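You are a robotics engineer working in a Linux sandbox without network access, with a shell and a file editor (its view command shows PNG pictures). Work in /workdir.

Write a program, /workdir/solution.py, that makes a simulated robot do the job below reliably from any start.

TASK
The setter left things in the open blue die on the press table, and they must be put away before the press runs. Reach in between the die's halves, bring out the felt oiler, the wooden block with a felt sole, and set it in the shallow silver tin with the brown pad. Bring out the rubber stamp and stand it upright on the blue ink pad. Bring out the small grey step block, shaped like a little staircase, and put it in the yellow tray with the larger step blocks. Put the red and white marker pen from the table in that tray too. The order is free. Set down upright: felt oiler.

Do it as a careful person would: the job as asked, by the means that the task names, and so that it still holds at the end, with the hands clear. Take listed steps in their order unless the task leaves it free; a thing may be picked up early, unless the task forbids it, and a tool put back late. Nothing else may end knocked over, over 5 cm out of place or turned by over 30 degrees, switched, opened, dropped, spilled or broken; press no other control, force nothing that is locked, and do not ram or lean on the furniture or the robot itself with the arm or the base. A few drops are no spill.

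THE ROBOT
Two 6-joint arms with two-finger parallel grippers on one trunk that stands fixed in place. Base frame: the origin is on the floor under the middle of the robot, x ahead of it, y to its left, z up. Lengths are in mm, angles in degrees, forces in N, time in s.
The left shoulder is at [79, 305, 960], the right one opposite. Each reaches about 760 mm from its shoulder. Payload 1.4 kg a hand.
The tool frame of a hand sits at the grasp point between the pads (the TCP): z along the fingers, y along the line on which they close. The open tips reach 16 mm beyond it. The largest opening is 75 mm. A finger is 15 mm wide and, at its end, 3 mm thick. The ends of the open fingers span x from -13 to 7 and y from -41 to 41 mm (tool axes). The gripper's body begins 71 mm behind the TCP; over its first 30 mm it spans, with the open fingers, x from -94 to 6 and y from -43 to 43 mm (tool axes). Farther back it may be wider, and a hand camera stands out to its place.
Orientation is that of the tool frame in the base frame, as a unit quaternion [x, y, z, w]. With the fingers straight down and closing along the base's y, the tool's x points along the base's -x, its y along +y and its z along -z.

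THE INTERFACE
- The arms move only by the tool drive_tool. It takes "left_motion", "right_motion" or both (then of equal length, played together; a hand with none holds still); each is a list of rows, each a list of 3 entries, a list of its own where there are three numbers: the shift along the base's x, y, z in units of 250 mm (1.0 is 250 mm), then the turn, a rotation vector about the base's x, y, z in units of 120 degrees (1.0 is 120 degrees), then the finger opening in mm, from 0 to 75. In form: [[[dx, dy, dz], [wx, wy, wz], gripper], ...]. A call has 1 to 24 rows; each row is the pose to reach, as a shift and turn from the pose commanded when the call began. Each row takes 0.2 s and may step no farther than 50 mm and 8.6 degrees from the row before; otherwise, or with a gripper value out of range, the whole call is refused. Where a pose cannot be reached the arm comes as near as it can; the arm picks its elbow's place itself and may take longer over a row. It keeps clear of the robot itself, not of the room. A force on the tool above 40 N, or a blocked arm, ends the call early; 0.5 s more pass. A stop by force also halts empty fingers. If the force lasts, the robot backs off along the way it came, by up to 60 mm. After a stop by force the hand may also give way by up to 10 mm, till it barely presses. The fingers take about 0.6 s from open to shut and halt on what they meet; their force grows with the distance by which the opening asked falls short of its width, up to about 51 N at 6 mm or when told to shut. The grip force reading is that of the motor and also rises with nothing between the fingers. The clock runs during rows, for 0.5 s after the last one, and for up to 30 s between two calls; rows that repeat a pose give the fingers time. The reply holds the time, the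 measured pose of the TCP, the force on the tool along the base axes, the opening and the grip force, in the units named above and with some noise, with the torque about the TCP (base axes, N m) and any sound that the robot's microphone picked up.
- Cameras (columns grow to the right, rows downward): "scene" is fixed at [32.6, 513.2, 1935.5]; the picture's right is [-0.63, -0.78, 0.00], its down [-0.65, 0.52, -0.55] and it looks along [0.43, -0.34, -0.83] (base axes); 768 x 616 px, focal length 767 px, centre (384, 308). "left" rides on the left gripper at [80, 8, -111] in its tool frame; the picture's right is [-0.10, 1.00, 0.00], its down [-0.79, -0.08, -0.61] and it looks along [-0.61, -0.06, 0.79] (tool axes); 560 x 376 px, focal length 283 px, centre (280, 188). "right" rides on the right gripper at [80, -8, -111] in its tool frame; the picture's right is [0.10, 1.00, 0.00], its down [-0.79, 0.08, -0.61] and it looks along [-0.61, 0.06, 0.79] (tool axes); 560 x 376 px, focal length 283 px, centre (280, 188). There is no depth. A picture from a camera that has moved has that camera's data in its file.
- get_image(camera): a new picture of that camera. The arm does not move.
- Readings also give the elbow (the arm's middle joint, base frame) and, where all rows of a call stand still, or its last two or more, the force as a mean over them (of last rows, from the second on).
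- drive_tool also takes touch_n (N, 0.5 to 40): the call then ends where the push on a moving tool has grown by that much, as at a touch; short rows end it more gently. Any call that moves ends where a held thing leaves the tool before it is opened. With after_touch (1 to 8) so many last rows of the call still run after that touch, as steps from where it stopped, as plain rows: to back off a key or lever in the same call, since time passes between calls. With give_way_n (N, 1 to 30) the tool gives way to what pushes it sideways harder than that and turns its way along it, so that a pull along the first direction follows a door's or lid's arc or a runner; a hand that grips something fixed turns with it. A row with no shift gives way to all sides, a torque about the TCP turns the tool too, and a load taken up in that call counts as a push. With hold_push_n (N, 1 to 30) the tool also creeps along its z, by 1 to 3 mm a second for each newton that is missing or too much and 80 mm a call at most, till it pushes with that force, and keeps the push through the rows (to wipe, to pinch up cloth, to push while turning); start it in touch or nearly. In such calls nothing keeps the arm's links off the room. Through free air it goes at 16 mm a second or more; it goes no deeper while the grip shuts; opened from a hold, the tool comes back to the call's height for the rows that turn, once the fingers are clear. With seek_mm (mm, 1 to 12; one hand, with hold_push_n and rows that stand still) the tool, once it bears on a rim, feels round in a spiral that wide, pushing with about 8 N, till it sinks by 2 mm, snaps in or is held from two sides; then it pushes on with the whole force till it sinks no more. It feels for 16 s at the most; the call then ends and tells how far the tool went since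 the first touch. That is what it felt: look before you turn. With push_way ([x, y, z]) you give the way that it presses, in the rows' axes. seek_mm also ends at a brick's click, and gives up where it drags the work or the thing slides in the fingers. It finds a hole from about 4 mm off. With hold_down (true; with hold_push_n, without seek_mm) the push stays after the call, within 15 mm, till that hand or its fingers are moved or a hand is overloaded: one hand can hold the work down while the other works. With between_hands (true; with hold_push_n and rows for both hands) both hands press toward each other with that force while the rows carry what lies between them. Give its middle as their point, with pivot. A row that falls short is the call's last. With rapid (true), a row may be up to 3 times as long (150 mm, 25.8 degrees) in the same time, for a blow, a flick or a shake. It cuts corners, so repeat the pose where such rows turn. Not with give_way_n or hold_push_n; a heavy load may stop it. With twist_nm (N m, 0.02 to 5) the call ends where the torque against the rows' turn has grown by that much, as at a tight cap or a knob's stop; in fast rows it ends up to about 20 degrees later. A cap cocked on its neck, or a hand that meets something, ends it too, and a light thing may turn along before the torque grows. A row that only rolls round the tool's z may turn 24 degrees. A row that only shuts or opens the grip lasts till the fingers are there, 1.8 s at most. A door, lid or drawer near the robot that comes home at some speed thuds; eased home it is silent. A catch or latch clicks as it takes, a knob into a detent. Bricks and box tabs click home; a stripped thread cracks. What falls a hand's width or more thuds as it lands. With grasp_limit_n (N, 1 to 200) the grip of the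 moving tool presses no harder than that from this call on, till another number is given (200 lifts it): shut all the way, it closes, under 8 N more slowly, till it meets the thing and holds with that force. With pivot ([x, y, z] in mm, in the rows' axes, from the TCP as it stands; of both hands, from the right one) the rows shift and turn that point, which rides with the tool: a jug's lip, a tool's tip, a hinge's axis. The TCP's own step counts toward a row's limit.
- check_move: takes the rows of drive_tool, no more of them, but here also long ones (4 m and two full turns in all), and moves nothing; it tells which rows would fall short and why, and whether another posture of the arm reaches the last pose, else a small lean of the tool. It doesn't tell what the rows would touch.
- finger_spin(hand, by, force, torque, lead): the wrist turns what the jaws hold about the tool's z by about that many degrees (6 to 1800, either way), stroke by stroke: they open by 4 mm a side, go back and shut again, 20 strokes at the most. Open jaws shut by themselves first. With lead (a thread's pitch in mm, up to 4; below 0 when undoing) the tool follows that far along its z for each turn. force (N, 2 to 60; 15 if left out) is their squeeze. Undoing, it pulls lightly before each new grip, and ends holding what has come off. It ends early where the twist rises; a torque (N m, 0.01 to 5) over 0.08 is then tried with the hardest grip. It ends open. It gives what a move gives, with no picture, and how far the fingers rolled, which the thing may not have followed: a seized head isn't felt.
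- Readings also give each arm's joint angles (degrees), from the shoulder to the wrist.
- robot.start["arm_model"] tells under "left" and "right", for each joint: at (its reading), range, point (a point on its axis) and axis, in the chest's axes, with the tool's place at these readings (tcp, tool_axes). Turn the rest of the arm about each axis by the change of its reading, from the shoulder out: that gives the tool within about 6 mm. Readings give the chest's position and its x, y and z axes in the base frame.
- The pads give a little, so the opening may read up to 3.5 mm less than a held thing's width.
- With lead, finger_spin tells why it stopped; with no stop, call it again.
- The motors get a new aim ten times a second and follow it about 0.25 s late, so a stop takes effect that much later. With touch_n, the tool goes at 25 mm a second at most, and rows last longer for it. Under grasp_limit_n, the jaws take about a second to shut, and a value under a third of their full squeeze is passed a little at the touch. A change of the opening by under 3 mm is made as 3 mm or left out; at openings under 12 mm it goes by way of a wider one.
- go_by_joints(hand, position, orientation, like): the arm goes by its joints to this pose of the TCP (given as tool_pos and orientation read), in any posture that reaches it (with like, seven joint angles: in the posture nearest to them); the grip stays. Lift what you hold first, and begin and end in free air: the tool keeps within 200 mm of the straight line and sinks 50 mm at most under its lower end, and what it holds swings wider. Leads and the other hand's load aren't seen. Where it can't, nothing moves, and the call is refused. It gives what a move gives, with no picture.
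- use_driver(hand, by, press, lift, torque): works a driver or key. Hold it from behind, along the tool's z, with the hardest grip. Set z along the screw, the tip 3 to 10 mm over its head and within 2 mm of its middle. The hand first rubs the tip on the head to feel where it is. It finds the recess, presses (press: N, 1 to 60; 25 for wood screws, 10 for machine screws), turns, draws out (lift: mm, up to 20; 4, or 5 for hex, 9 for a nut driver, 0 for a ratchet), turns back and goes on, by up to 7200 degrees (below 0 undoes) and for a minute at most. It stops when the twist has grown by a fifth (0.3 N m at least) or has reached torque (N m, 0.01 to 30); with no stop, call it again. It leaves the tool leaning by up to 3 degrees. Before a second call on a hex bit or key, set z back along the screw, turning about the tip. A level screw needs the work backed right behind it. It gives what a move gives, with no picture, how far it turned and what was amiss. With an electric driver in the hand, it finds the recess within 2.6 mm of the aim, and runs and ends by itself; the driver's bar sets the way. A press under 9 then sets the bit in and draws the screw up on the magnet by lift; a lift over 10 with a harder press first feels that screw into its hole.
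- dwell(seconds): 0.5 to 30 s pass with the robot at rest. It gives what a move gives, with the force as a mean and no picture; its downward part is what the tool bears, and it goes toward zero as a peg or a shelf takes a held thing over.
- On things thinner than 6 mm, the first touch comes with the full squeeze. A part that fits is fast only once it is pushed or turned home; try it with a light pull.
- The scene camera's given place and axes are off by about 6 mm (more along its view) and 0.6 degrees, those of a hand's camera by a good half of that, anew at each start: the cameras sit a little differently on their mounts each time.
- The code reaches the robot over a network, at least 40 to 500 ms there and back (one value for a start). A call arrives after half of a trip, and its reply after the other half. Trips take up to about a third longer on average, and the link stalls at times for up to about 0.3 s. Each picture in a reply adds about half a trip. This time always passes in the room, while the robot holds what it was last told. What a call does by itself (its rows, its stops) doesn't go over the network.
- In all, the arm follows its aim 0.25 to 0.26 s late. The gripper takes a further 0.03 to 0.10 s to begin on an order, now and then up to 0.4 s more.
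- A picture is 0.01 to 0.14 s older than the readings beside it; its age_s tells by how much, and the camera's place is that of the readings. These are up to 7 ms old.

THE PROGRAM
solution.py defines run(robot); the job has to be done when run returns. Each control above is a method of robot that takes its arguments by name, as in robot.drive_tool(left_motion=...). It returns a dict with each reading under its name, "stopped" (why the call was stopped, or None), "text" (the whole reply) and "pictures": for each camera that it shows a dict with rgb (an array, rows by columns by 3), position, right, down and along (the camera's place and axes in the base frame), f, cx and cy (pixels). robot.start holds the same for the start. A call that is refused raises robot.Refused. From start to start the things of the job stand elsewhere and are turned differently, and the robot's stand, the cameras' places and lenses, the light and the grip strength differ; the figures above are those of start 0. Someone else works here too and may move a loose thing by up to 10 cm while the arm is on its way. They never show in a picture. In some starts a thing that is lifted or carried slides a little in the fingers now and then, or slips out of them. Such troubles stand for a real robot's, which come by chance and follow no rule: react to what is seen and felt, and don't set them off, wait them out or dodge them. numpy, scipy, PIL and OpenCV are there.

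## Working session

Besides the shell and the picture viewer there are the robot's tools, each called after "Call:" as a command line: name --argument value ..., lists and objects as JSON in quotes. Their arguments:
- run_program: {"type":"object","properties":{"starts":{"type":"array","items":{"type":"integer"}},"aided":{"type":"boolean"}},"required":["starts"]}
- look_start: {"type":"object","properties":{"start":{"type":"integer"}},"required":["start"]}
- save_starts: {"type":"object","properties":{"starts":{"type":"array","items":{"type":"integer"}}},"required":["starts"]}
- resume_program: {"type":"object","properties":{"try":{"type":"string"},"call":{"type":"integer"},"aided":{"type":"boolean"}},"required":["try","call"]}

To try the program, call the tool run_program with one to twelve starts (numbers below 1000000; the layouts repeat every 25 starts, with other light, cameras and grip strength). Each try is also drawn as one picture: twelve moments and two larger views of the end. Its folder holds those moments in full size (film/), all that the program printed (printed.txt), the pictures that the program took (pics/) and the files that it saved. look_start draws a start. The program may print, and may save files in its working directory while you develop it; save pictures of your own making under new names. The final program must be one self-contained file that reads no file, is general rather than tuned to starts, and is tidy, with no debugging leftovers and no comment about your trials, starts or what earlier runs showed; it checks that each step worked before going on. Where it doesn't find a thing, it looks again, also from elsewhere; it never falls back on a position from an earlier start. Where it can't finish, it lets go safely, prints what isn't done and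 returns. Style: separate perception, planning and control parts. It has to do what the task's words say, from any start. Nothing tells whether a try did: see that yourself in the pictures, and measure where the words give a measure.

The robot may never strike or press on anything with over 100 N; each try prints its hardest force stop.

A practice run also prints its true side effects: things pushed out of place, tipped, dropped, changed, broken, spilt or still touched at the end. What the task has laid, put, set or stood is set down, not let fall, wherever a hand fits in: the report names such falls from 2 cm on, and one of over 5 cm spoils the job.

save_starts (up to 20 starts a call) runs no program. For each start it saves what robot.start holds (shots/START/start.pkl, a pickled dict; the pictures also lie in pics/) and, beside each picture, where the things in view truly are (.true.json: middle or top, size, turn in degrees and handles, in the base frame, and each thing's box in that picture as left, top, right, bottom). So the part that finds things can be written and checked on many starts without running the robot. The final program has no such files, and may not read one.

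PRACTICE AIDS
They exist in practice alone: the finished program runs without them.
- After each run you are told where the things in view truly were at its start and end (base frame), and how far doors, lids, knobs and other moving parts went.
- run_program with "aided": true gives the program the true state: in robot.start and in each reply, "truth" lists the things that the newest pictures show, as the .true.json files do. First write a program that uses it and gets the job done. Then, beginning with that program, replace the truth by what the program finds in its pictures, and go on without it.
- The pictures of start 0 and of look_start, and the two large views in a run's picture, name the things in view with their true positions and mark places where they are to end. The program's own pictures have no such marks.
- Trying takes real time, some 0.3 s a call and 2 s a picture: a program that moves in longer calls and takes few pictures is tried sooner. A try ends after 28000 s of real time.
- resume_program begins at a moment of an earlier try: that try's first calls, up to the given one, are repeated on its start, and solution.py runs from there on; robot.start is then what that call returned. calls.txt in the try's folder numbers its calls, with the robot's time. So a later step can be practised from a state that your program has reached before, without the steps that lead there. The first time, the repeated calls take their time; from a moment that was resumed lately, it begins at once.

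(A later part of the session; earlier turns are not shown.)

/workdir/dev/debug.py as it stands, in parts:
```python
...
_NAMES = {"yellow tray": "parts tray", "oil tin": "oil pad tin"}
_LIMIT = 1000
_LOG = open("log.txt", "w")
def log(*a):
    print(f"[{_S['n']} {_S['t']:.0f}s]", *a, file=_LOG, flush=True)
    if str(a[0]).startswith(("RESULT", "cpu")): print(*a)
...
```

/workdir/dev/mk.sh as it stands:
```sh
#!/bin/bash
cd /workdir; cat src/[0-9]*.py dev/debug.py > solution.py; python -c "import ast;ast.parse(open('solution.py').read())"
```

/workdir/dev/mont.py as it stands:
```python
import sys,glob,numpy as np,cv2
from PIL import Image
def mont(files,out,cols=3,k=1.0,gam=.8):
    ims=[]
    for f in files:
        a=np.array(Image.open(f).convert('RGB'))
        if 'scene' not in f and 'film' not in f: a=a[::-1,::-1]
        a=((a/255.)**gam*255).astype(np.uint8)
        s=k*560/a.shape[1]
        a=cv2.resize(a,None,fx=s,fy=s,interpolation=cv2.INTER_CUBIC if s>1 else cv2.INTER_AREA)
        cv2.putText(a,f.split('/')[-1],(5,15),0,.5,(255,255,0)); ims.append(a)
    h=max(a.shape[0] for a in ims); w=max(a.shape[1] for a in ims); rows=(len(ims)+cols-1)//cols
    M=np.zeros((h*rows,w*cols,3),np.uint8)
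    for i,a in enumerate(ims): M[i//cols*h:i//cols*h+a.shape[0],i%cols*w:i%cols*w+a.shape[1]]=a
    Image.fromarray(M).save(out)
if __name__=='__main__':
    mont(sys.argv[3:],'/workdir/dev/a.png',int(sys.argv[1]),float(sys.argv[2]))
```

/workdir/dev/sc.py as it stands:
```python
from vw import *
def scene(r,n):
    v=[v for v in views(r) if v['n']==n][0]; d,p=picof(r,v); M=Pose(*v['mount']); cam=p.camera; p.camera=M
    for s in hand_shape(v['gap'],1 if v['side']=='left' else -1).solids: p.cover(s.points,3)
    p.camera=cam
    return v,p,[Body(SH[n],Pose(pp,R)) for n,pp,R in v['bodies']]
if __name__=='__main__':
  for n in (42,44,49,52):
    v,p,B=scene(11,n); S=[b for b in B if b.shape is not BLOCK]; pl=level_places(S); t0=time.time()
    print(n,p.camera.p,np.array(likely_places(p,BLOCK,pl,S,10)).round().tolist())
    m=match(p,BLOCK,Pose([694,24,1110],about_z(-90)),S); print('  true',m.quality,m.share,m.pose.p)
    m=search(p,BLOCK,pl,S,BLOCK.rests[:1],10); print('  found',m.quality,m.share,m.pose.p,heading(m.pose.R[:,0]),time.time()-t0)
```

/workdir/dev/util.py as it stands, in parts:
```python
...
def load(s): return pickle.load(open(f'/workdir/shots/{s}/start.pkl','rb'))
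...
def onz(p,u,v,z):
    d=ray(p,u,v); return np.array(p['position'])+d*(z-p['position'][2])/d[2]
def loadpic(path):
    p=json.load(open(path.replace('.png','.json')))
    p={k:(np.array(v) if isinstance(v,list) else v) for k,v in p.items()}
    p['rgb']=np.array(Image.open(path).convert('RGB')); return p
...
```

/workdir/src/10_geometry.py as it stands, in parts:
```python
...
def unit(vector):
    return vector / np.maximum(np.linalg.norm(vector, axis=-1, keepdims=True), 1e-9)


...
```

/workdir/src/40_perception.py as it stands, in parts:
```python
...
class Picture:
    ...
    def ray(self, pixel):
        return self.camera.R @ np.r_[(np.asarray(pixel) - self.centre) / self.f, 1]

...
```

View /workdir/dev/a.png

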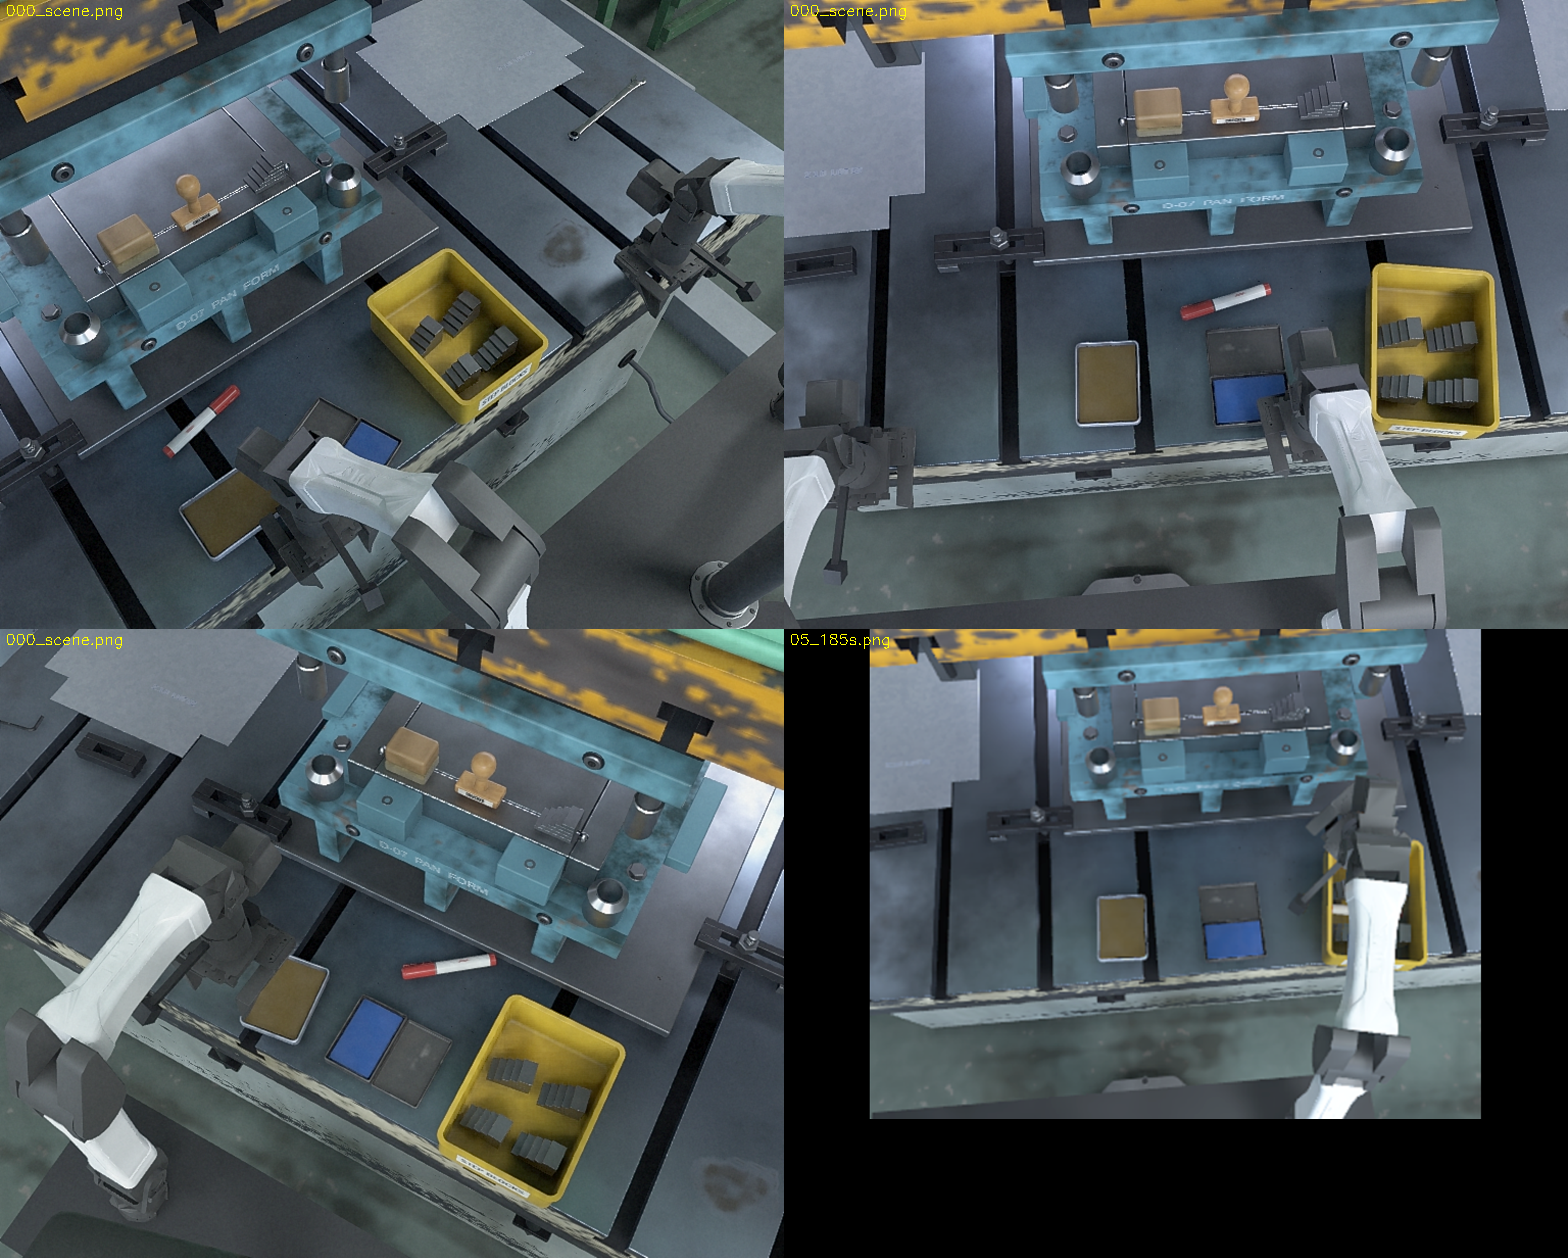

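```bash
cd /workdir/dev; export OMP_NUM_THREADS=1 OPENBLAS_NUM_THREADS=1; python - <<'E'
from sc import *
v,p,B=scene('12:4',32); r=p.ray((9,259)); print(p.camera.p,[ (p.camera.p+t*unit(r)).round() for t in (300,500,700,900,1100)])
import json
names=set()
for f in glob.glob('/workdir/shots/*/pics/*.true.json'):
    for t in json.load(open(f))['things']:
        if t['name'] not in names: names.add(t['name']); print(f.split('/')[3],t)
E
ls ../runs/012_start4/pics/*.png | head -8; python mont.py 3 1 $(ls ../runs/012_start4/pics/*.png | head -6) $(ls ../runs/012_start2/pics/*.png | head -6)
```

```text
[ 432.1 -361.3 1091.1] [array([ 223., -548.,  985.]), array([  83., -673.,  914.]), array([ -56., -797.,  843.]), array([-196., -922.,  772.]), array([ -335., -1046.,   701.])]
3 {'name': 'felt oiler', 'centre': [687.0, 230.0, 1133.0], 'size': [60.0, 45.0, 46.0], 'yaw': -90.0, 'tilt': 0, 'foot_top_z': [1110.0, 1156.0], 'box': [80, 89, 137, 140]}
3 {'name': 'oil tin', 'top': [415.0, 329.0, 904.0], 'size': [114.0, 84.0], 'yaw': 2.0}
3 {'name': 'rubber stamp', 'centre': [690.0, 130.0, 1149.0], 'size': [62.0, 32.0, 78.0], 'yaw': -90.0, 'tilt': 0, 'foot_top_z': [1110.0, 1188.0], 'handles': [[690.0, 130.0, 1171.0]], 'box': [163, 73, 213, 123]}
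3 {'name': 'ink pad', 'top': [355.0, 109.0, 914.0], 'size': [96.0, 58.0], 'yaw': -54.0}
3 {'name': 'small step block', 'centre': [690.0, 20.0, 1127.0], 'size': [51.0, 32.0, 34.0], 'yaw': -90.0, 'tilt': 0, 'foot_top_z': [1110.0, 1144.0], 'box': [251, 74, 292, 113]}
3 {'name': 'parts tray', 'centre': [393.0, -103.0, 937.0], 'size': [160.0, 220.0, 75.0], 'yaw': -79.0, 'tilt': 0, 'foot_top_z': [900.0, 975.0], 'box': [316, 239, 478, 425]}
3 {'name': 'marker pen', 'centre': [520.0, 189.0, 909.0], 'size': [135.0, 20.0, 18.0], 'yaw': -107.0, 'tilt': 0, 'foot_top_z': [900.0, 918.0], 'box': [144, 274, 235, 298]}
3 {'name': 'oil pad tin', 'centre': [415.0, 329.0, 908.0], 'size': [120.0, 90.0, 16.0], 'yaw': 2.0, 'tilt': 0, 'foot_top_z': [900.0, 916.0], 'box': [69, 322, 135, 407]}
3 {'name': 'large step block', 'centre': [351.0, -149.0, 924.0], 'size': [60.0, 32.0, 40.0], 'yaw': -81.0, 'tilt': 0, 'foot_top_z': [904.0, 944.0], 'box': [408, 339, 455, 378]}
3 {'name': 'front die strap', 'centre': [612.0, 490.0, 928.0], 'size': [160.0, 42.0, 20.0], 'yaw': -90.0, 'tilt': 0, 'foot_top_z': [918.0, 938.0], 'box': [0, 231, 37, 266]}
3 {'name': 'front heel block', 'centre': [612.0, 555.0, 909.0], 'size': [30.0, 50.0, 18.0], 'yaw': -90.0, 'tilt': 0, 'foot_top_z': [900.0, 918.0]}
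39 {'name': 'clamp nut', 'centre': [612.0, 472.0, 946.0], 'size': [28.0, 25.0, 16.0], 'yaw': -90.0, 'tilt': 0, 'foot_top_z': [938.0, 954.0], 'box': [181, 434, 197, 449]}
23 {'name': 'spanner', 'centre': [670.0, -530.0, 904.0], 'size': [239.0, 30.0, 9.0], 'yaw': -82.0, 'tilt': 0, 'foot_top_z': [898.0, 909.0], 'handles': [[669.0, -531.0, 904.0]], 'box': [679, 138, 768, 177]}
33 {'name': 'strap clamp', 'centre': [660.0, 400.0, 910.0], 'size': [110.0, 42.0, 20.0], 'yaw': -86.0, 'tilt': 0, 'foot_top_z': [900.0, 920.0], 'box': [283, 157, 327, 194]}
33 {'name': 'hex key', 'centre': [650.0, 600.0, 902.0], 'size': [95.0, 36.0, 5.0], 'yaw': -80.0, 'tilt': 0, 'foot_top_z': [900.0, 905.0], 'handles': [[633.0, 607.0, 902.0]], 'box': [240, 130, 277, 148]}
../runs/012_start4/pics/000_left.png
../runs/012_start4/pics/000_right.png
../runs/012_start4/pics/000_scene.png
../runs/012_start4/pics/003_left.png
../runs/012_start4/pics/009_right.png
../runs/012_start4/pics/013_scene.png
../runs/012_start4/pics/014_scene.png
../runs/012_start4/pics/019_right.png
```

View /workdir/runs/012_start4/film.png

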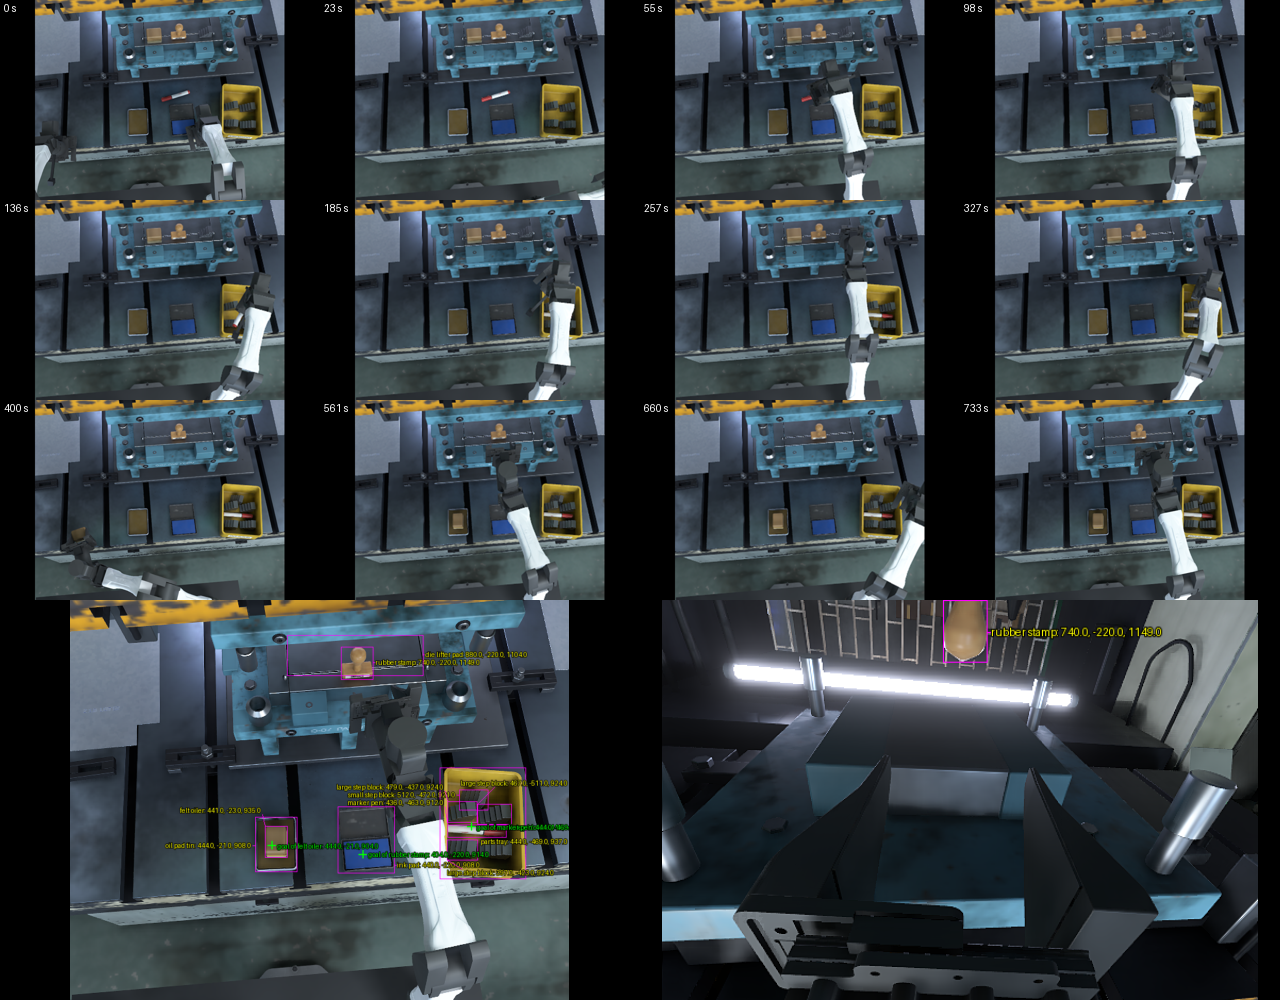

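View /workdir/dev/a.png

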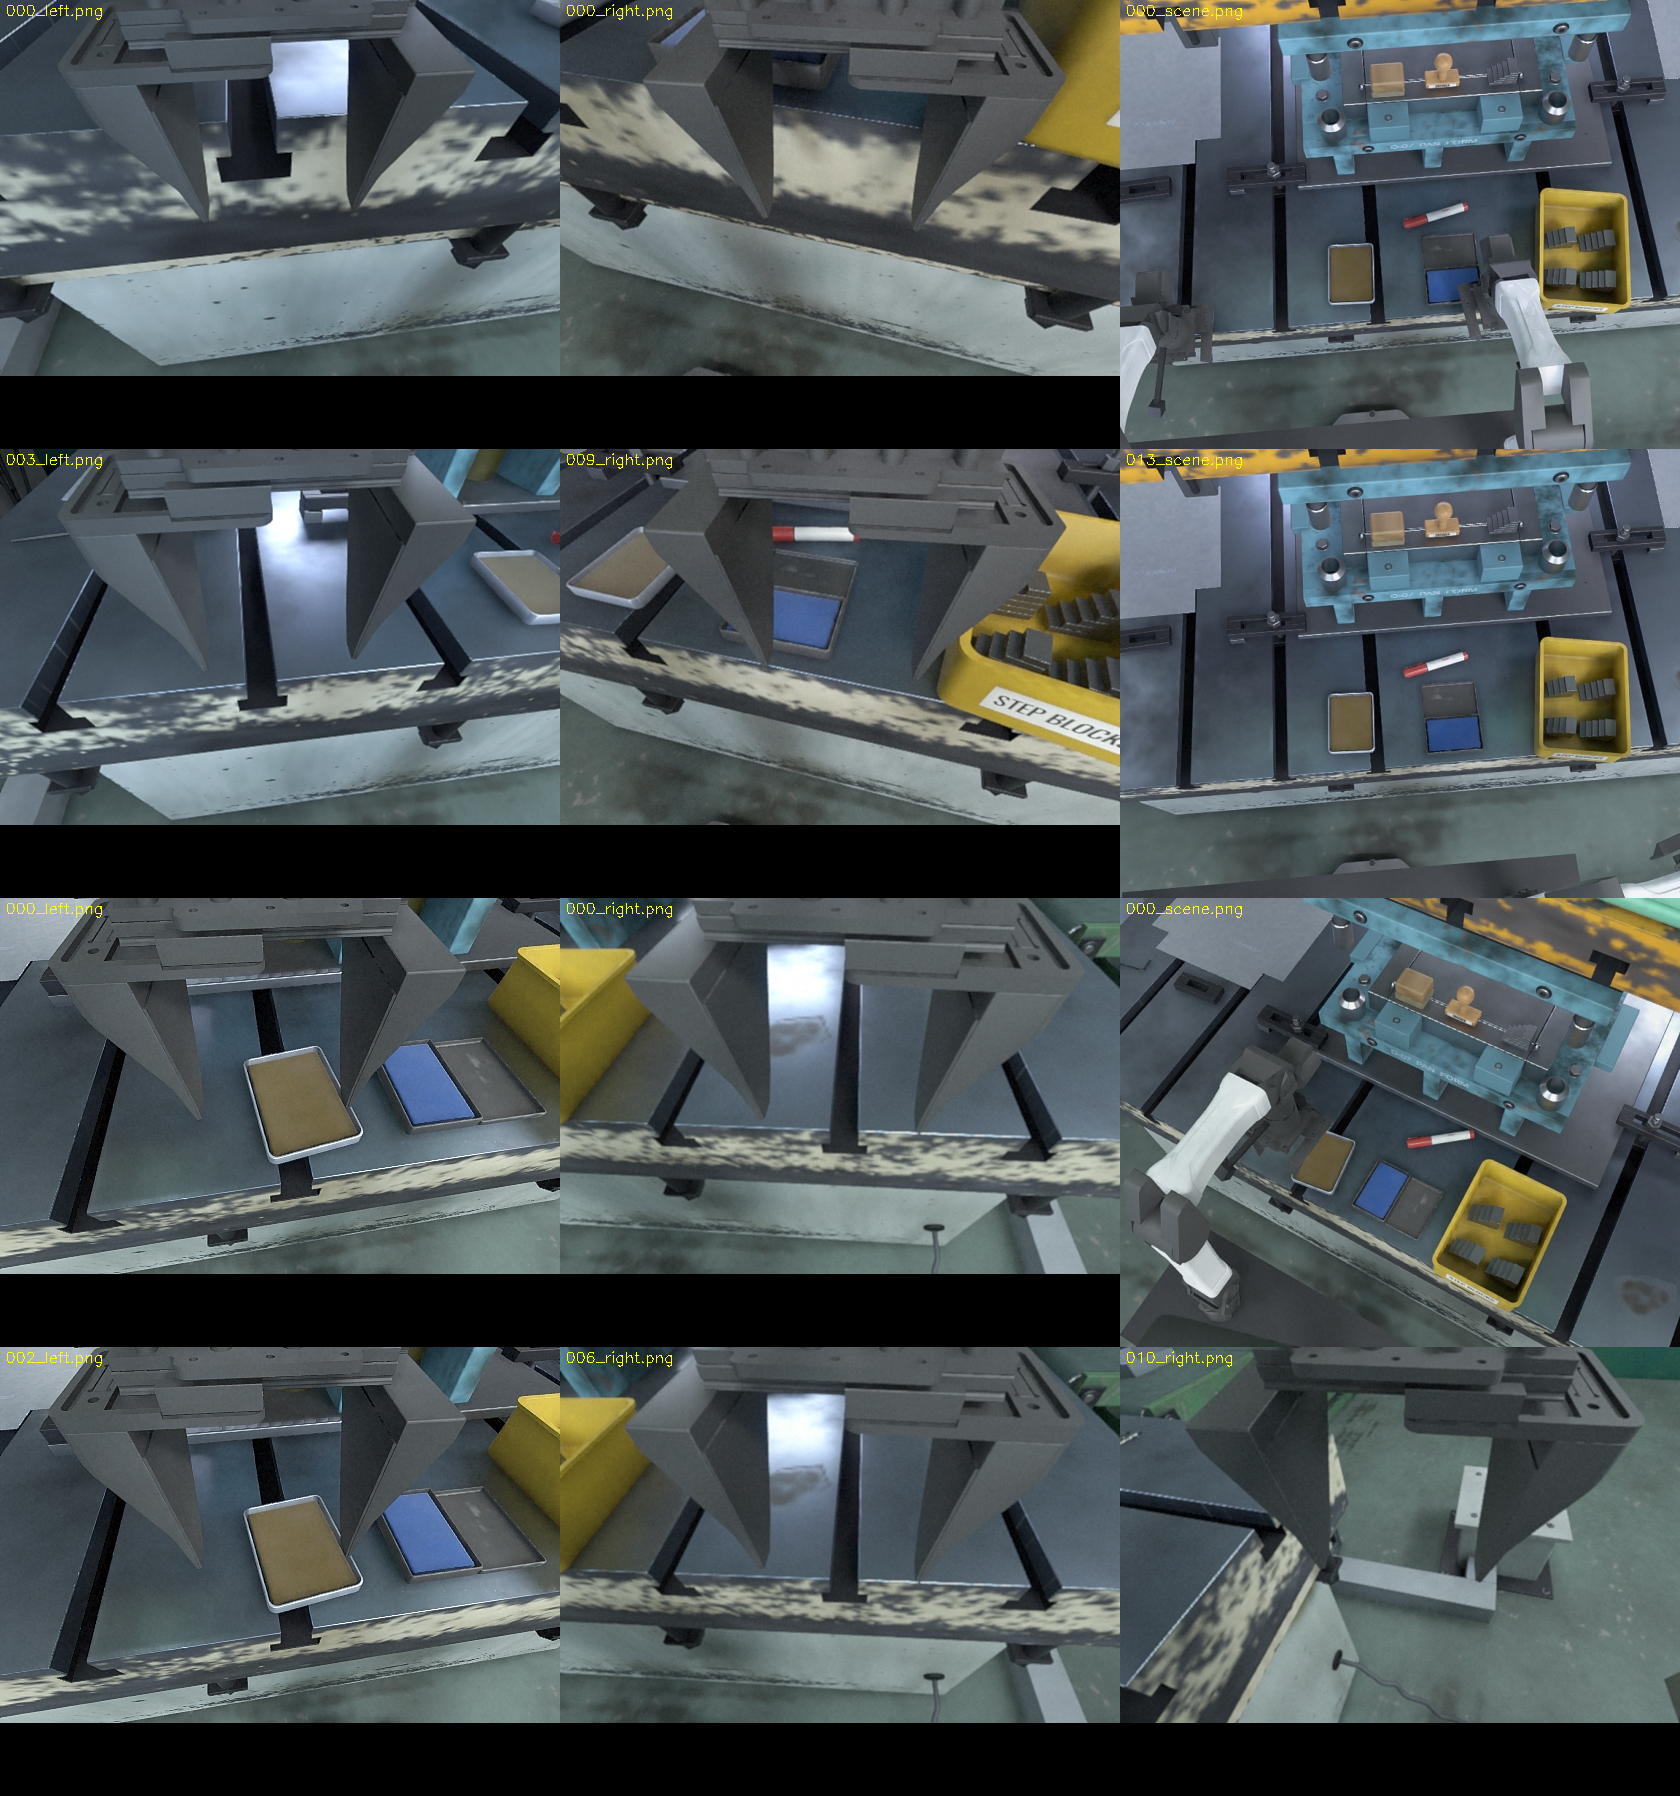

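```bash
cd /workdir/dev; export OMP_NUM_THREADS=1 OPENBLAS_NUM_THREADS=1; python - <<'E'
from sc import *
from util import onz
d=loadpic('/workdir/runs/012_start2/pics/010_right.png'); print(d['position'])
def P(u,v,z): return onz(d,560-(u-1120),376-(v-1347),z)-(600,130,0)
print('corner',P(1330,1492,900),'edge',P(1120,1715,900))
print('base',P(1553,1598,0),P(1445,1560,0))
for z in (0,200,400,600,800): print('top',z,P(1572,1540,z),P(1455,1528,z),P(1462,1467,z))
E
bash mk.sh; sed -i 's/_LIMIT = 1000/_LIMIT = 1500/' debug.py; bash mk.sh
```

```text
[  80.1 -459.7 1119.1]
corner [-366.  -829.4  900. ] edge [-335.3 -578.   900. ]
base [-1016.9 -1413.7     0. ] [ -512.9 -1488.9     0. ]
top 0 [-1143.6 -1816.2     0. ] [ -528.1 -1725.5     0. ] [ -488.  -2329.8     0. ]
top 200 [-1032.1 -1597.    200. ] [ -526.7 -1522.5   200. ] [ -493.7 -2018.8   200. ]
top 400 [ -920.6 -1377.8   400. ] [ -525.2 -1319.5   400. ] [ -499.4 -1707.8   400. ]
top 600 [ -809.2 -1158.6   600. ] [ -523.7 -1116.6   600. ] [ -505.1 -1396.9   600. ]
top 800 [-697.7 -939.4  800. ] [-522.2 -913.6  800. ] [ -510.8 -1085.9   800. ]
```

Call:
run_program --starts '[0,7]' --aided true

```text
start 0: the program ran to its end; ended at 417 s after 190 calls; force stops 0; side effects: none; picture: runs/013_start0/film.png
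truly, at the start (base frame, mm): felt oiler middle [737.0, 380.0, 1133.0], turned -90.0 degrees; oil tin top [440.0, 450.0, 904.0], turned -90.0 degrees; rubber stamp middle [740.0, 280.0, 1149.0], turned -90.0 degrees; small step block middle [740.0, 170.0, 1127.0], turned -90.0 degrees; parts tray middle [450.0, 50.0, 937.0], turned -90.0 degrees; marker pen middle [578.0, 415.0, 909.0], turned -79.0 degrees; ink pad middle [421.0, 287.0, 908.0], turned -69.0 degrees; oil pad tin middle [440.0, 450.0, 908.0], turned -90.0 degrees; large step block middle [400.0, 87.0, 924.0], turned -95.0 degrees; large step block middle [400.0, 12.0, 924.0], turned -91.0 degrees; large step block middle [480.0, 87.0, 924.0], turned -81.0 degrees; large step block middle [480.0, 12.0, 924.0], turned -83.0 degrees; spanner middle [670.0, -530.0, 904.0], turned -82.0 degrees; clamp nut middle [662.0, 622.0, 946.0], turned -90.0 degrees
truly, at the end (base frame, mm): felt oiler middle [440.0, 449.0, 935.0], turned -90.0 degrees; oil tin top [440.0, 450.0, 904.0], turned -90.0 degrees; rubber stamp middle [391.0, 276.0, 953.0], turned -69.0 degrees; ink pad top [387.0, 274.0, 914.0], turned -69.0 degrees; small step block middle [517.0, 57.0, 921.0], turned -94.0 degrees; parts tray middle [450.0, 50.0, 937.0], turned -90.0 degrees; marker pen middle [444.0, 53.0, 914.0], turned 91.0 degrees; oil pad tin middle [440.0, 450.0, 908.0], turned -90.0 degrees; ink pad middle [421.0, 287.0, 908.0], turned -69.0 degrees
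truly, parts that move: die lifter pad slides from 0 (shut) to 52 (open) mm: -0 at the start, -0 to -0 on the way, -0 at the end
RESULT marker pen True
RESULT small step block True
RESULT felt oiler True
Setback: no grip brings the rubber stamp to the ink pad.
Setback: no grip brings the rubber stamp to the ink pad.
RESULT rubber stamp True
All four things are put away.
cpu 87.866124669 real 671.5174717903137

start 7: the program ran to its end; ended at 543 s after 220 calls; force stops 0; side effects: none; picture: runs/013_start7/film.png
truly, at the start (base frame, mm): felt oiler middle [737.0, -120.0, 1133.0], turned -90.0 degrees; oil tin top [420.0, -43.0, 904.0], turned -155.0 degrees; rubber stamp middle [740.0, -220.0, 1149.0], turned -90.0 degrees; ink pad top [436.0, -242.0, 914.0], turned -1.0 degrees; small step block middle [740.0, -330.0, 1127.0], turned -90.0 degrees; parts tray middle [450.0, -450.0, 937.0], turned -90.0 degrees; marker pen middle [584.0, -230.0, 909.0], turned 114.0 degrees; ink pad middle [437.0, -206.0, 908.0], turned -1.0 degrees; large step block middle [400.0, -413.0, 924.0], turned -95.0 degrees; large step block middle [480.0, -413.0, 924.0], turned -81.0 degrees; large step block middle [400.0, -488.0, 924.0], turned -91.0 degrees; large step block middle [480.0, -488.0, 924.0], turned -83.0 degrees; oil pad tin middle [420.0, -43.0, 908.0], turned -155.0 degrees; strap clamp middle [660.0, 400.0, 910.0], turned -86.0 degrees; front heel block middle [662.0, 205.0, 909.0], turned -90.0 degrees; front die strap middle [662.0, 140.0, 928.0], turned -90.0 degrees
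truly, at the end (base frame, mm): felt oiler middle [419.0, -46.0, 935.0], turned -156.0 degrees; oil tin top [420.0, -43.0, 904.0], turned -155.0 degrees; rubber stamp middle [433.0, -243.0, 953.0], turned 179.0 degrees; ink pad top [436.0, -242.0, 914.0], turned -1.0 degrees; small step block middle [444.0, -431.0, 920.0], turned -108.0 degrees; parts tray middle [450.0, -450.0, 937.0], turned -90.0 degrees; marker pen middle [539.0, -446.0, 913.0], turned 91.0 degrees; large step block middle [400.0, -487.0, 924.0], turned -91.0 degrees; large step block middle [400.0, -412.0, 924.0], turned -95.0 degrees; large step block middle [480.0, -488.0, 924.0], turned -83.0 degrees; large step block middle [471.0, -409.0, 924.0], turned -85.0 degrees
truly, parts that move: die lifter pad slides from 0 (shut) to 52 (open) mm: -0 at the start, -0 to -0 on the way, -0 at the end
RESULT marker pen True
Setback: the small step block lies otherwise than was planned for.
Setback: the small step block lies otherwise than was planned for.
Setback: no grip brings the small step block to the yellow tray.
RESULT small step block True
Setback: no grip brings the felt oiler to the oil tin.
RESULT felt oiler True
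Setback: the right arm cannot reach that far.
Setback: the rubber stamp lies otherwise than was planned for.
RESULT rubber stamp True
All four things are put away.
cpu 139.20872940499999 real 838.3520302772522
```

```bash
cd /workdir/runs; cat > ../dev/lg.sh <<'E'
#!/bin/bash
grep -v "  see \|large\|    d \|settled\|register\|mount\|lower" /workdir/runs/$1*/log.txt | sed 's/err \[[^]]*\]//' | cut -c1-${2:-210}
E
chmod +x ../dev/lg.sh; ../dev/lg.sh 013_start0; echo; ../dev/lg.sh 013_start7
```

```text
[10 19s]   miss yellow tray 0.0 0.0
[10 19s]   miss ink pad 0.0 0.0
[10 19s]   miss oil tin 0.0 0.0
[10 19s]   miss marker pen 0.0 0.0
[10 19s]   miss felt oiler 0.0 0.0
[10 19s]   miss rubber stamp 0.0 0.0
[10 19s] PLAN marker pen 0 left 27.7 [450.9  54.8 907.1] [-12.4  41.5  62.6  55.5 104.5  88.6] [ 34.2  30.6  76.8  56.   83.  -56.5]
[14 47s]   view left True  [('tin', [4.0, 2.0, 1.0]), ('pen', [6.0, 1.0, 1.0])]
[17 50s]   view left True  [('tin', [4.0, 2.0, 1.0]), ('pen', [6.0, 1.0, 1.0])]
[23 61s]   grip marker pen tool [580.  410.9 924.8] true (array([578., 415., 909.]), -79.0, 0) force [4.2 1.  9. ]
[24 63s]   gap 15.7 18
[28 70s]   placing 10 18.2 [450.9  54.8 907.1] 0 [ 35.5  30.1  79.2  55.3  82.9 -55. ]
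[33 90s]   grip 0.88 0.95 1 [-1.2 -0.7  6.6] [-0.5 -1.1  0.5]
[33 90s]   view left True  [('tray', [-6.0, -2.0, 2.0])]
[33 90s]   placing 10 20.8 [444.1  48.  907.1] 0 [ 36.9  30.8  76.3  58.4  83.9 -53.4]
[39 106s]   release marker pen tool [438.2  54.7 924.8] true (array([444.,  53., 915.]), 91.0, 32) force [ 1.3 -1.   1.3]
[44 112s]   view left True  [('tray', [-3.0, -2.0, 2.0]), ('pen', [-4.0, 1.0, 1.0])]
[44 112s] RESULT marker pen True
[46 119s]   miss small step block 0.0 0.0
[46 119s]   view left True  [('oiler', [13.0, 4.0, 0.0]), ('block', [7.0, -1.0, 0.0])]
[49 130s]   view left True  [('oiler', [12.0, 2.0, 0.0]), ('block', [8.0, -2.0, 0.0])]
[49 130s] PLAN small step block 0 left 44.3 [510.9  57.6 917.3] [ 15.9  46.5  44.5   5.3 105.4   1.7] [31.8 35.8 71.6 39.7 99.2 13.9]
[51 135s]   view left True  [('block', [6.0, -0.0, 0.0])]
[53 140s]   view left True  [('block', [5.0, -0.0, 0.0])]
[60 151s]   grip small step block tool [ 737.6  161.7 1133.4] true (array([ 740.,  170., 1127.]), -90.0, 0) force [-3.2 -0.4  0.3]
[61 153s]   gap 33.7 34
[67 163s]   placing 10 27.4 [510.9  57.6 917.3] 0 [31.8 35.7 71.8 39.4 99.4 13.6]
[71 174s]   grip 0.63 0.87 9 [-11.2  -0.2 -23.4] [ 0.1 66.  -0.1]
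[71 174s]   view left True  [('tray', [4.0, 0.0, 2.0])]
[71 174s]   placing 10 41.3 [513.6  55.8 931.7] 4 [ 33.   38.5  69.6  40.1 108.2  26.6]
[77 189s]   release small step block tool [532.9  47.1 933. ] true (array([529.,  57., 928.]), -90.0, 47) force [-1.1  1.4  1.4]
[81 195s]   view left True  [('tray', [-0.0, 2.0, 2.0])]
[81 195s] RESULT small step block True
[81 195s] PLAN felt oiler 1 left 37.5 [405.7 703.8 900. ] [-8.3 43.6 48.5  3.  81.4 -0.8] [-63.3  31.7 120.7 -54.8  41.5  -5.7]
[84 203s]   view left True  [('oiler', [8.0, 1.0, 0.0])]
[87 209s]   view left True  [('oiler', [9.0, 2.0, 0.0])]
[90 215s]   grip felt oiler tool [ 745.3  383.3 1139.3] true (array([ 737.,  380., 1133.]), -90.0, 0) force [-3.2 -0.2  1. ]
[91 216s]   gap 59.2 60
[94 222s]   placing 0 15.8 [405.7 703.8 900. ] 0 [-63.4  31.5 120.4 -53.6  41.3  -6.2]
[98 234s]   grip 0.73 0.88 9 [ 0.4  0.2 -1.1] [0.6 0.7 0.5]
[98 234s]   view left True  []
[99 234s]   placing 0 17.0 [405.7 703.8 900. ] 0 [-63.1  31.6 121.  -55.5  42.2  -4.8]
[103 244s]   release felt oiler tool [407.1 706.7 932.4] true (array([402., 697., 925.]), -75.0, 3) force [-1.3 -1.6  4.7]
[104 246s]   ! None None ["left hand out of reach, approached as far as the arm can: row 1 (row 1: the arm can't take that pose from this posture; short by 0.0 mm and 4.0 degrees)"]
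[106 250s] PLAN felt oiler 0 left 8.1 [445.3 454.7 911.5] [-53.8  39.9  65.6  46.1  68.7 -33.9] [-25.    9.7 106.9  31.1  75.8 -21.2]
[108 254s]   view left True  [('oiler', [9.0, 3.0, 0.0])]
[110 257s]   view left True  [('oiler', [9.0, 3.0, 0.0])]
[112 261s]   grip felt oiler tool [414.3 698.9 931.1] true (array([404., 697., 923.]), -80.0, 0) force [-0.2  0.9  1.1]
[113 263s]   gap 59.5 60
[116 269s]   placing 0 4.3 [445.3 454.7 911.5] 0 [-25.8  10.2 106.6  31.3  74.5 -21.6]
[118 274s]   grip 0.92 0.99 1 [ 0.2 -0.6 -0.5] [ 0.3 -0.6  0.3]
[118 274s]   view left True  [('tin', [6.0, 1.0, 1.0])]
[118 274s]   placing 0 4.9 [445.8 450.9 911.5] 0 [-25.1  10.5 106.4  31.5  75.5 -20.6]
[124 284s]   release felt oiler tool [449.1 451.7 937. ] true (array([441., 449., 935.]), -90.0, 0) force [0.  0.6 8.2]
[128 290s]   view left True  [('pad', [6.0, 2.0, -1.0]), ('tin', [5.0, 2.0, 1.0]), ('oiler', [8.0, 2.0, -0.0])]
[128 290s] RESULT felt oiler True
[130 296s]   miss rubber stamp 0.0 0.0
[130 296s]   view left True  [('stamp', [8.0, 1.0, -0.0])]
[130 296s] SETBACK no grip brings the rubber stamp to the ink pad
[132 301s]   miss rubber stamp 0.0 0.0
[132 301s]   view left True  [('stamp', [8.0, 1.0, -0.0])]
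[132 301s] SETBACK no grip brings the rubber stamp to the ink pad
[134 306s]   miss rubber stamp 0.0 0.0
[134 306s]   view left True  [('stamp', [7.0, 1.0, -0.0])]
[134 306s] PLAN rubber stamp 1 left 38.4 [405.7 703.8 900. ] [ 2.2 40.  52.1 -2.1 91.  -0. ] [-64.1  30.1 120.9 -61.   40.4  -0. ]
[136 311s]   view left True  [('stamp', [7.0, 0.0, -0.0])]
[139 315s]   view left True  [('stamp', [13.0, 1.0, -0.0])]
[146 327s]   grip rubber stamp tool [ 753.1  279.6 1170.2] true (array([ 740.,  280., 1149.]), -90.0, 0) force [-8.   0.2 -3.3]
[147 329s]   gap 28.3 32
[150 335s]   placing 0 17.5 [405.7 703.8 900. ] 0 [-63.9  29.8 120.4 -60.2  40.5  -0.1]
[154 347s]   grip 0.83 0.94 1 [ 3.2  0.4 -6.7] [ 1.  -0.1  0.7]
[154 347s]   view left True  []
[155 347s]   placing 0 17.3 [405.7 703.8 900. ] 0 [-62.9  29.6 119.5 -58.9  42.4   0.4]
[162 361s]   release rubber stamp tool [413.4 708.  965.9] true (array([403., 699., 940.]), -76.0, 1) force [-0.5  0.7  4.1]
[163 363s]   ! None None ["left hand out of reach, approached as far as the arm can: row 1 (row 1: the arm can't take that pose from this posture; short by 0.0 mm and 3.0 degrees)"]
[165 367s] PLAN rubber stamp 0 left 5.0 [389.5 276.9 914. ] [-52.4  36.8  64.5  46.   77.1 -19.1] [ 12.9  -5.  113.6  46.5 115.5  42.8]
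[167 371s]   view left True  [('stamp', [9.0, 1.0, -0.0])]
[169 374s]   view left True  [('stamp', [10.0, 1.0, -0.0])]
[172 380s]   grip rubber stamp tool [412.9 702.1 959.1] true (array([404., 700., 939.]), -77.0, 0) force [0.1 0.8 1.7]
[173 382s]   gap 28.7 32
[176 387s]   placing 0 3.5 [389.5 276.9 914. ] 0 [ 12.8  -5.  114.2  46.4 115.4  43.1]
[179 396s]   grip 0.85 0.93 1 [-0.6 -0.4  2.4] [-0.2  1.4  0. ]
[179 396s]   view left True  [('pad', [4.0, 5.0, -1.0]), ('tin', [4.0, 2.0, 1.0]), ('oiler', [6.0, 6.0, -0.0])]
[179 396s]   placing 0 4.2 [391.6 279.3 914. ] 0 [ 13.2  -6.3 115.7  44.9 116.2  42.5]
[184 405s]   release rubber stamp tool [391.8 278.1 969.1] true (array([389., 276., 953.]), -70.0, 3) force [ 0.4 -0.5  5.8]
[188 411s]   view left True  [('pad', [-0.0, 3.0, -1.0]), ('tin', [4.0, 3.0, 1.0]), ('oiler', [6.0, 6.0, -0.0]), ('stamp', [5.0, 4.0, -1.0])]
[188 411s] RESULT rubber stamp True
[190 417s] cpu 87.866124669 real 671.5174717903137

[10 20s]   miss yellow tray 0.0 0.0
[10 20s]   miss ink pad 0.0 0.0
[10 20s]   miss oil tin 0.0 0.0
[10 20s]   miss marker pen 0.0 0.0
[10 20s]   miss felt oiler 0.0 0.0
[10 20s]   miss rubber stamp 0.0 0.0
[10 20s] PLAN marker pen 0 right 25.8 [ 449.5 -453.6  906. ] [ 5.8 40.  65.6 50.9 98.1 72.5] [-22.6  22.   89.4  53.6  99.9  66.9]
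[13 47s]   view right True  [('pen', [9.0, -10.0, 1.0])]
[15 50s]   view right True  [('pad', [12.0, -8.0, -1.0]), ('pen', [7.0, -9.0, 1.0])]
[25 67s]   grip marker pen tool [ 584.9 -237.5  918.1] true (array([ 584., -230.,  909.]), 114.0, 0) force [2.7 0.6 6.4]
[26 70s]   gap 15.6 18
[30 77s]   placing 10 21.0 [ 453.5 -453.5  906. ] 0 [-21.9  22.4  90.6  51.8  99.8  67.3]
[32 86s]   grip 0.82 0.73 1 [-3.9  0.8  6.9] [ 0.6 -1.6  0.1]
[32 86s]   view right False  [('tray', [2.0, -11.0, 2.0])]
[32 86s]   placing 10 40.1 [ 535.8 -460.4  906. ] 0 [-20.6  30.5  80.3  44.9  95.   69.5]
[34 94s]   grip 0.92 0.76 1 [-2.1  0.2  2.7] [ 0.1 -0.9 -0.3]
[34 94s]   miss yellow tray 0.87 0.17
[34 94s]   view right True  []
[37 104s]   grip 0.84 0.95 1 [ 0.5  0.2 -0.7] [-0.1  0.  -0.4]
[37 104s]   miss yellow tray 0.0 0.0
[37 104s]   view right True  [('tray', [5.0, -2.0, 2.0])]
[37 104s]   placing 10 28.2 [ 538.5 -449.8  906. ] 0 [-19.2  28.7  82.4  44.9  94.5  70.9]
[46 132s]   release marker pen tool [ 536.2 -440.3  919.8] true (array([ 539., -447.,  914.]), 91.0, 2) force [-1.7  0.4  1.3]
[50 138s]   view right True  [('tray', [6.0, 4.0, 2.0]), ('pen', [3.0, -0.0, -3.0])]
[50 138s] RESULT marker pen True
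[52 145s]   miss small step block 0.0 0.0
[52 145s]   view right True  [('block', [10.0, 2.0, -2.0])]
[54 156s]   view right True  [('block', [12.0, 0.0, -2.0])]
[54 156s] PLAN small step block 0 right 40.3 [ 427.4 -443.6  917.3] [-3.7 40.3 55.8 -0.  85.5 -0.5] [-23.3   7.5 111.2  27.7  84.6  -8.1]
[57 160s]   miss small step block 0.6 0.89
[57 160s]   view right True  [('block', [-20.0, 2.0, 0.0])]
[57 160s] SETBACK the small step block lies otherwise than was planned for
[59 173s] PLAN small step block 0 right 34.7 [ 428.1 -441.1  920.8] [ -3.   29.   84.8 -29.8  88.3   0.2] [-22.7  22.8  88.3  53.9  95.7  20.2]
[62 176s]   view right True  [('block', [-18.0, -1.0, 0.0])]
[66 181s]   miss small step block 0.58 0.4
[66 181s]   view right True  [('block', [-1.0, 169.0, 0.0])]
[66 181s] SETBACK the small step block lies otherwise than was planned for
[67 189s] SETBACK no grip brings the small step block to the yellow tray
[69 193s]   miss small step block 0.0 0.0
[69 193s]   view right True  [('block', [14.0, -0.0, -2.0])]
[69 193s] PLAN small step block 0 right 41.2 [ 427.4 -443.6  917.3] [-4.  39.7 56.3  0.  84.6 -0.6] [-23.6   6.4 112.   28.   84.4  -8.3]
[71 206s]   miss small step block 0.6 0.9
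[71 206s]   view right True  [('block', [10.0, 2.0, 0.0])]
[73 219s]   view right True  [('block', [6.0, 0.0, 0.0])]
[80 231s]   grip small step block tool [ 738.4 -335.9 1132.1] true (array([ 740., -330., 1127.]), -90.0, 0) force [-11.4  -1.1  -3.2]
[81 233s]   gap 42.0 34
[85 240s]   placing 10 28.6 [ 428.7 -441.6  920. ] 0 [-23.4  23.5  86.   56.9  94.4  19.9]
[89 253s]   grip 0.62 0.99 9 [-12.6  -2.8   5.9] [ -1.9 -24.3  -0.6]
[89 253s]   view right True  [('tray', [4.0, -2.0, 2.0])]
[89 253s]   placing 10 27.0 [ 426.2 -436.8  920. ] 0 [-21.4  24.   84.9  57.1  87.7  -7.1]
[91 261s]   grip 0.88 0.99 1 [-3.5 -3.5  3.2] [-0.9 -0.3 -0.2]
[91 261s]   view right True  [('tray', [11.0, -2.0, 2.0])]
[91 261s]   placing 10 42.3 [ 435.9 -430.7  920.8] -8 [-19.1  27.4  79.6  61.1  89.3  -5.3]
[96 275s]   release small step block tool [ 452.1 -439.4  943.7] true (array([ 441., -430.,  941.]), -104.0, 71) force [ 0.9 -0.1 10.4]
[100 280s]   view right True  [('tray', [12.0, -2.0, 2.0]), ('pen', [15.0, -3.0, -3.0]), ('block', [11.0, -4.0, 1.0])]
[100 280s] RESULT small step block True
[102 286s]   miss felt oiler 0.0 0.0
[102 286s]   view right True  [('oiler', [13.0, 6.0, 0.0])]
[102 286s] SETBACK no grip brings the felt oiler to the oil tin
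[104 291s]   miss felt oiler 0.0 0.0
[104 291s]   view right True  [('oiler', [6.0, 3.0, 0.0])]
[104 291s] PLAN felt oiler 1 right 46.5 [398.  198.1 900. ] [ 20.1  47.2  46.1  -3.3 107.   -0. ] [ 70.5  49.2  93.  -52.2 144.7  -0. ]
[106 296s]   view right True  [('oiler', [9.0, 4.0, 0.0])]
[108 300s]   view right True  [('oiler', [6.0, 3.0, 0.0])]
[113 309s]   grip felt oiler tool [ 742.8 -117.9 1141.6] true (array([ 737., -120., 1133.]), -90.0, 0) force [ 2.3  1.6 -1.2]
[114 311s]   gap 59.3 60
[117 317s]   placing 0 21.4 [398.  198.1 900. ] 4 [ 70.5  46.2  93.1 -43.1 144.6   5.2]
[122 329s]   grip 0.67 0.99 9 [-2.8  0.4  3.5] [0.3 1.2 0.2]
[122 329s]   view right True  []
[123 329s]   placing 0 23.0 [398.  198.1 900. ] 4 [ 70.9  46.9  94.5 -47.2 144.8   3.3]
[127 340s]   release felt oiler tool [395.  198.1 934.5] true (array([395., 201., 925.]), -75.0, 4) force [-2.4 -3.9  5.3]
[130 345s] PLAN felt oiler 0 left 8.0 [425.4 -44.5 911.5] [ 20.8   4.3 113.2  37.5 107.3  32.7] [ 41.2  35.7  68.3  48.2  78.  -21.7]
[135 366s]   view left True  [('tin', [1.0, -2.0, 1.0]), ('oiler', [-0.0, -4.0, 0.0])]
[137 369s]   view left True  [('oiler', [-0.0, -4.0, 0.0])]
[140 375s]   grip felt oiler tool [396.3 197.3 930.7] true (array([395., 201., 923.]), -75.0, 0) force [-0.2 -1.5  1.4]
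[141 377s]   gap 59.5 60
[144 383s]   placing 0 4.0 [420.5 -45.3 911.5] 0 [ 40.8  36.2  67.5  49.   78.6 -20.7]
[147 391s]   grip 0.87 1.0 1 [-0.5 -0.6  0.9] [-0.  -0.4 -0.8]
[147 391s]   view left True  [('tray', [16.0, -2.0, 2.0]), ('tin', [2.0, -5.0, 1.0])]
[147 391s]   placing 0 4.6 [421.5 -48.4 911.5] 0 [ 40.8  36.2  67.3  49.7  78.6 -21.6]
[155 405s]   release felt oiler tool [422.8 -49.7 942.2] true (array([419., -46., 936.]), -156.0, 1) force [ 2.8 -1.2  6.5]
[160 411s]   view left True  [('tray', [21.0, -15.0, 2.0]), ('pad', [6.0, -9.0, -1.0]), ('tin', [1.0, -4.0, 1.0]), ('oiler', [2.0, -6.0, -0.0])]
[160 411s] RESULT felt oiler True
[165 430s]   miss rubber stamp 0.0 0.0
[165 430s]   view right True  [('stamp', [6.0, 3.0, -0.0])]
[165 430s] PLAN rubber stamp 1 right 34.2 [399.9  48.1 900. ] [ 9.2 43.6 41.3 10.1 95.6  0.5] [ 56.1  15.9 137.  -57.4 115.2   2.4]
[168 436s]   view right True  [('stamp', [10.0, 3.0, -0.0])]
[171 439s]   view right True  [('stamp', [19.0, 3.0, -0.0])]
[181 457s]   grip rubber stamp tool [ 759.  -216.9 1166.1] true (array([ 740., -220., 1149.]), -90.0, 0) force [ 6.1 -0.1  1.4]
[182 460s]   gap 25.0 32
[182 460s] SETBACK the right arm cannot reach that far
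[183 462s]   placing 0 31.6 [ 405.  -341.9  900. ] 0 [ 14.7 -17.5 166.9 -55.8 134.1   3. ]
[187 471s]   grip 0.77 0.87 1 [-2.8 -0.3 -9.1] [-0.8 -5.8  0.8]
[187 471s]   view right True  []
[188 471s]   placing 0 33.2 [ 404.8 -326.9  900. ] 0 [ 15.3 -15.3 159.2 -42.1 134.9   8. ]
[193 483s]   release rubber stamp tool [ 422.  -332.8  975.9] true (array([ 412., -324.,  941.]), -120.0, 6) force [-0.5  0.4  4.3]
[196 489s] PLAN rubber stamp 0 right 5.9 [ 442.2 -244.6  914. ] [ -5.1  10.6  97.6  63.2  71.9 -64.1] [10.  13.5 91.7 54.8 89.1 -2.6]
[199 497s]   view right True  [('tray', [13.0, 2.0, 2.0]), ('pad', [5.0, -3.0, -1.0]), ('tin', [2.0, -2.0, 1.0]), ('stamp', [8.0, -3.0, -0.0])]
[199 497s] SETBACK the rubber stamp lies otherwise than was planned for
[200 500s] PLAN rubber stamp 0 right 7.2 [ 439.3 -244.5  914. ] [ -5.2  11.3  96.5  65.   71.3 -68.7] [10.9 13.1 92.  55.5 95.  14. ]
[202 501s]   view right True  [('tray', [12.0, 1.0, 2.0]), ('pad', [3.0, -3.0, -1.0]), ('tin', [-0.0, -3.0, 1.0]), ('oiler', [0.0, 0.0, -0.0]), ('stamp', [7.0, -3.0, -0.0])]
[204 506s]   grip rubber stamp tool [ 411.2 -326.6  957.1] true (array([ 404., -324.,  939.]), -115.0, 0) force [ 3.6 -0.7  1.8]
[205 509s]   gap 29.0 32
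[207 513s]   placing 0 1.9 [ 438.4 -244.6  914. ] 0 [10.8 12.9 92.9 54.6 94.4 12.8]
[210 521s]   grip 0.84 0.92 1 [-3.2  0.5  4.1] [0.5 2.5 0.9]
[210 521s]   view right True  [('tray', [14.0, -1.0, 2.0]), ('pad', [5.0, -4.0, -1.0]), ('tin', [1.0, -2.0, 1.0]), ('pen', [12.0, -5.0, -3.0])]
[210 521s]   placing 0 3.2 [ 442.  -246.3  914. ] 0 [10.5  9.6 96.8 51.2 93.3  8.7]
[214 530s]   release rubber stamp tool [ 437.9 -246.7  968.5] true (array([ 433., -243.,  953.]), 179.0, 1) force [1.2 0.9 3.8]
[218 535s]   view right True  [('tray', [14.0, -2.0, 2.0]), ('pad', [2.0, -2.0, -1.0]), ('tin', [1.0, -1.0, 1.0]), ('pen', [12.0, -6.0, -3.0]), ('oiler', [3.0, -0.0, -0.0]), ('stamp', [7.0, -3.0, -1.0]), ('bloc
[218 535s] RESULT rubber stamp True
[220 542s] cpu 139.20872940499999 real 838.3520302772522
```

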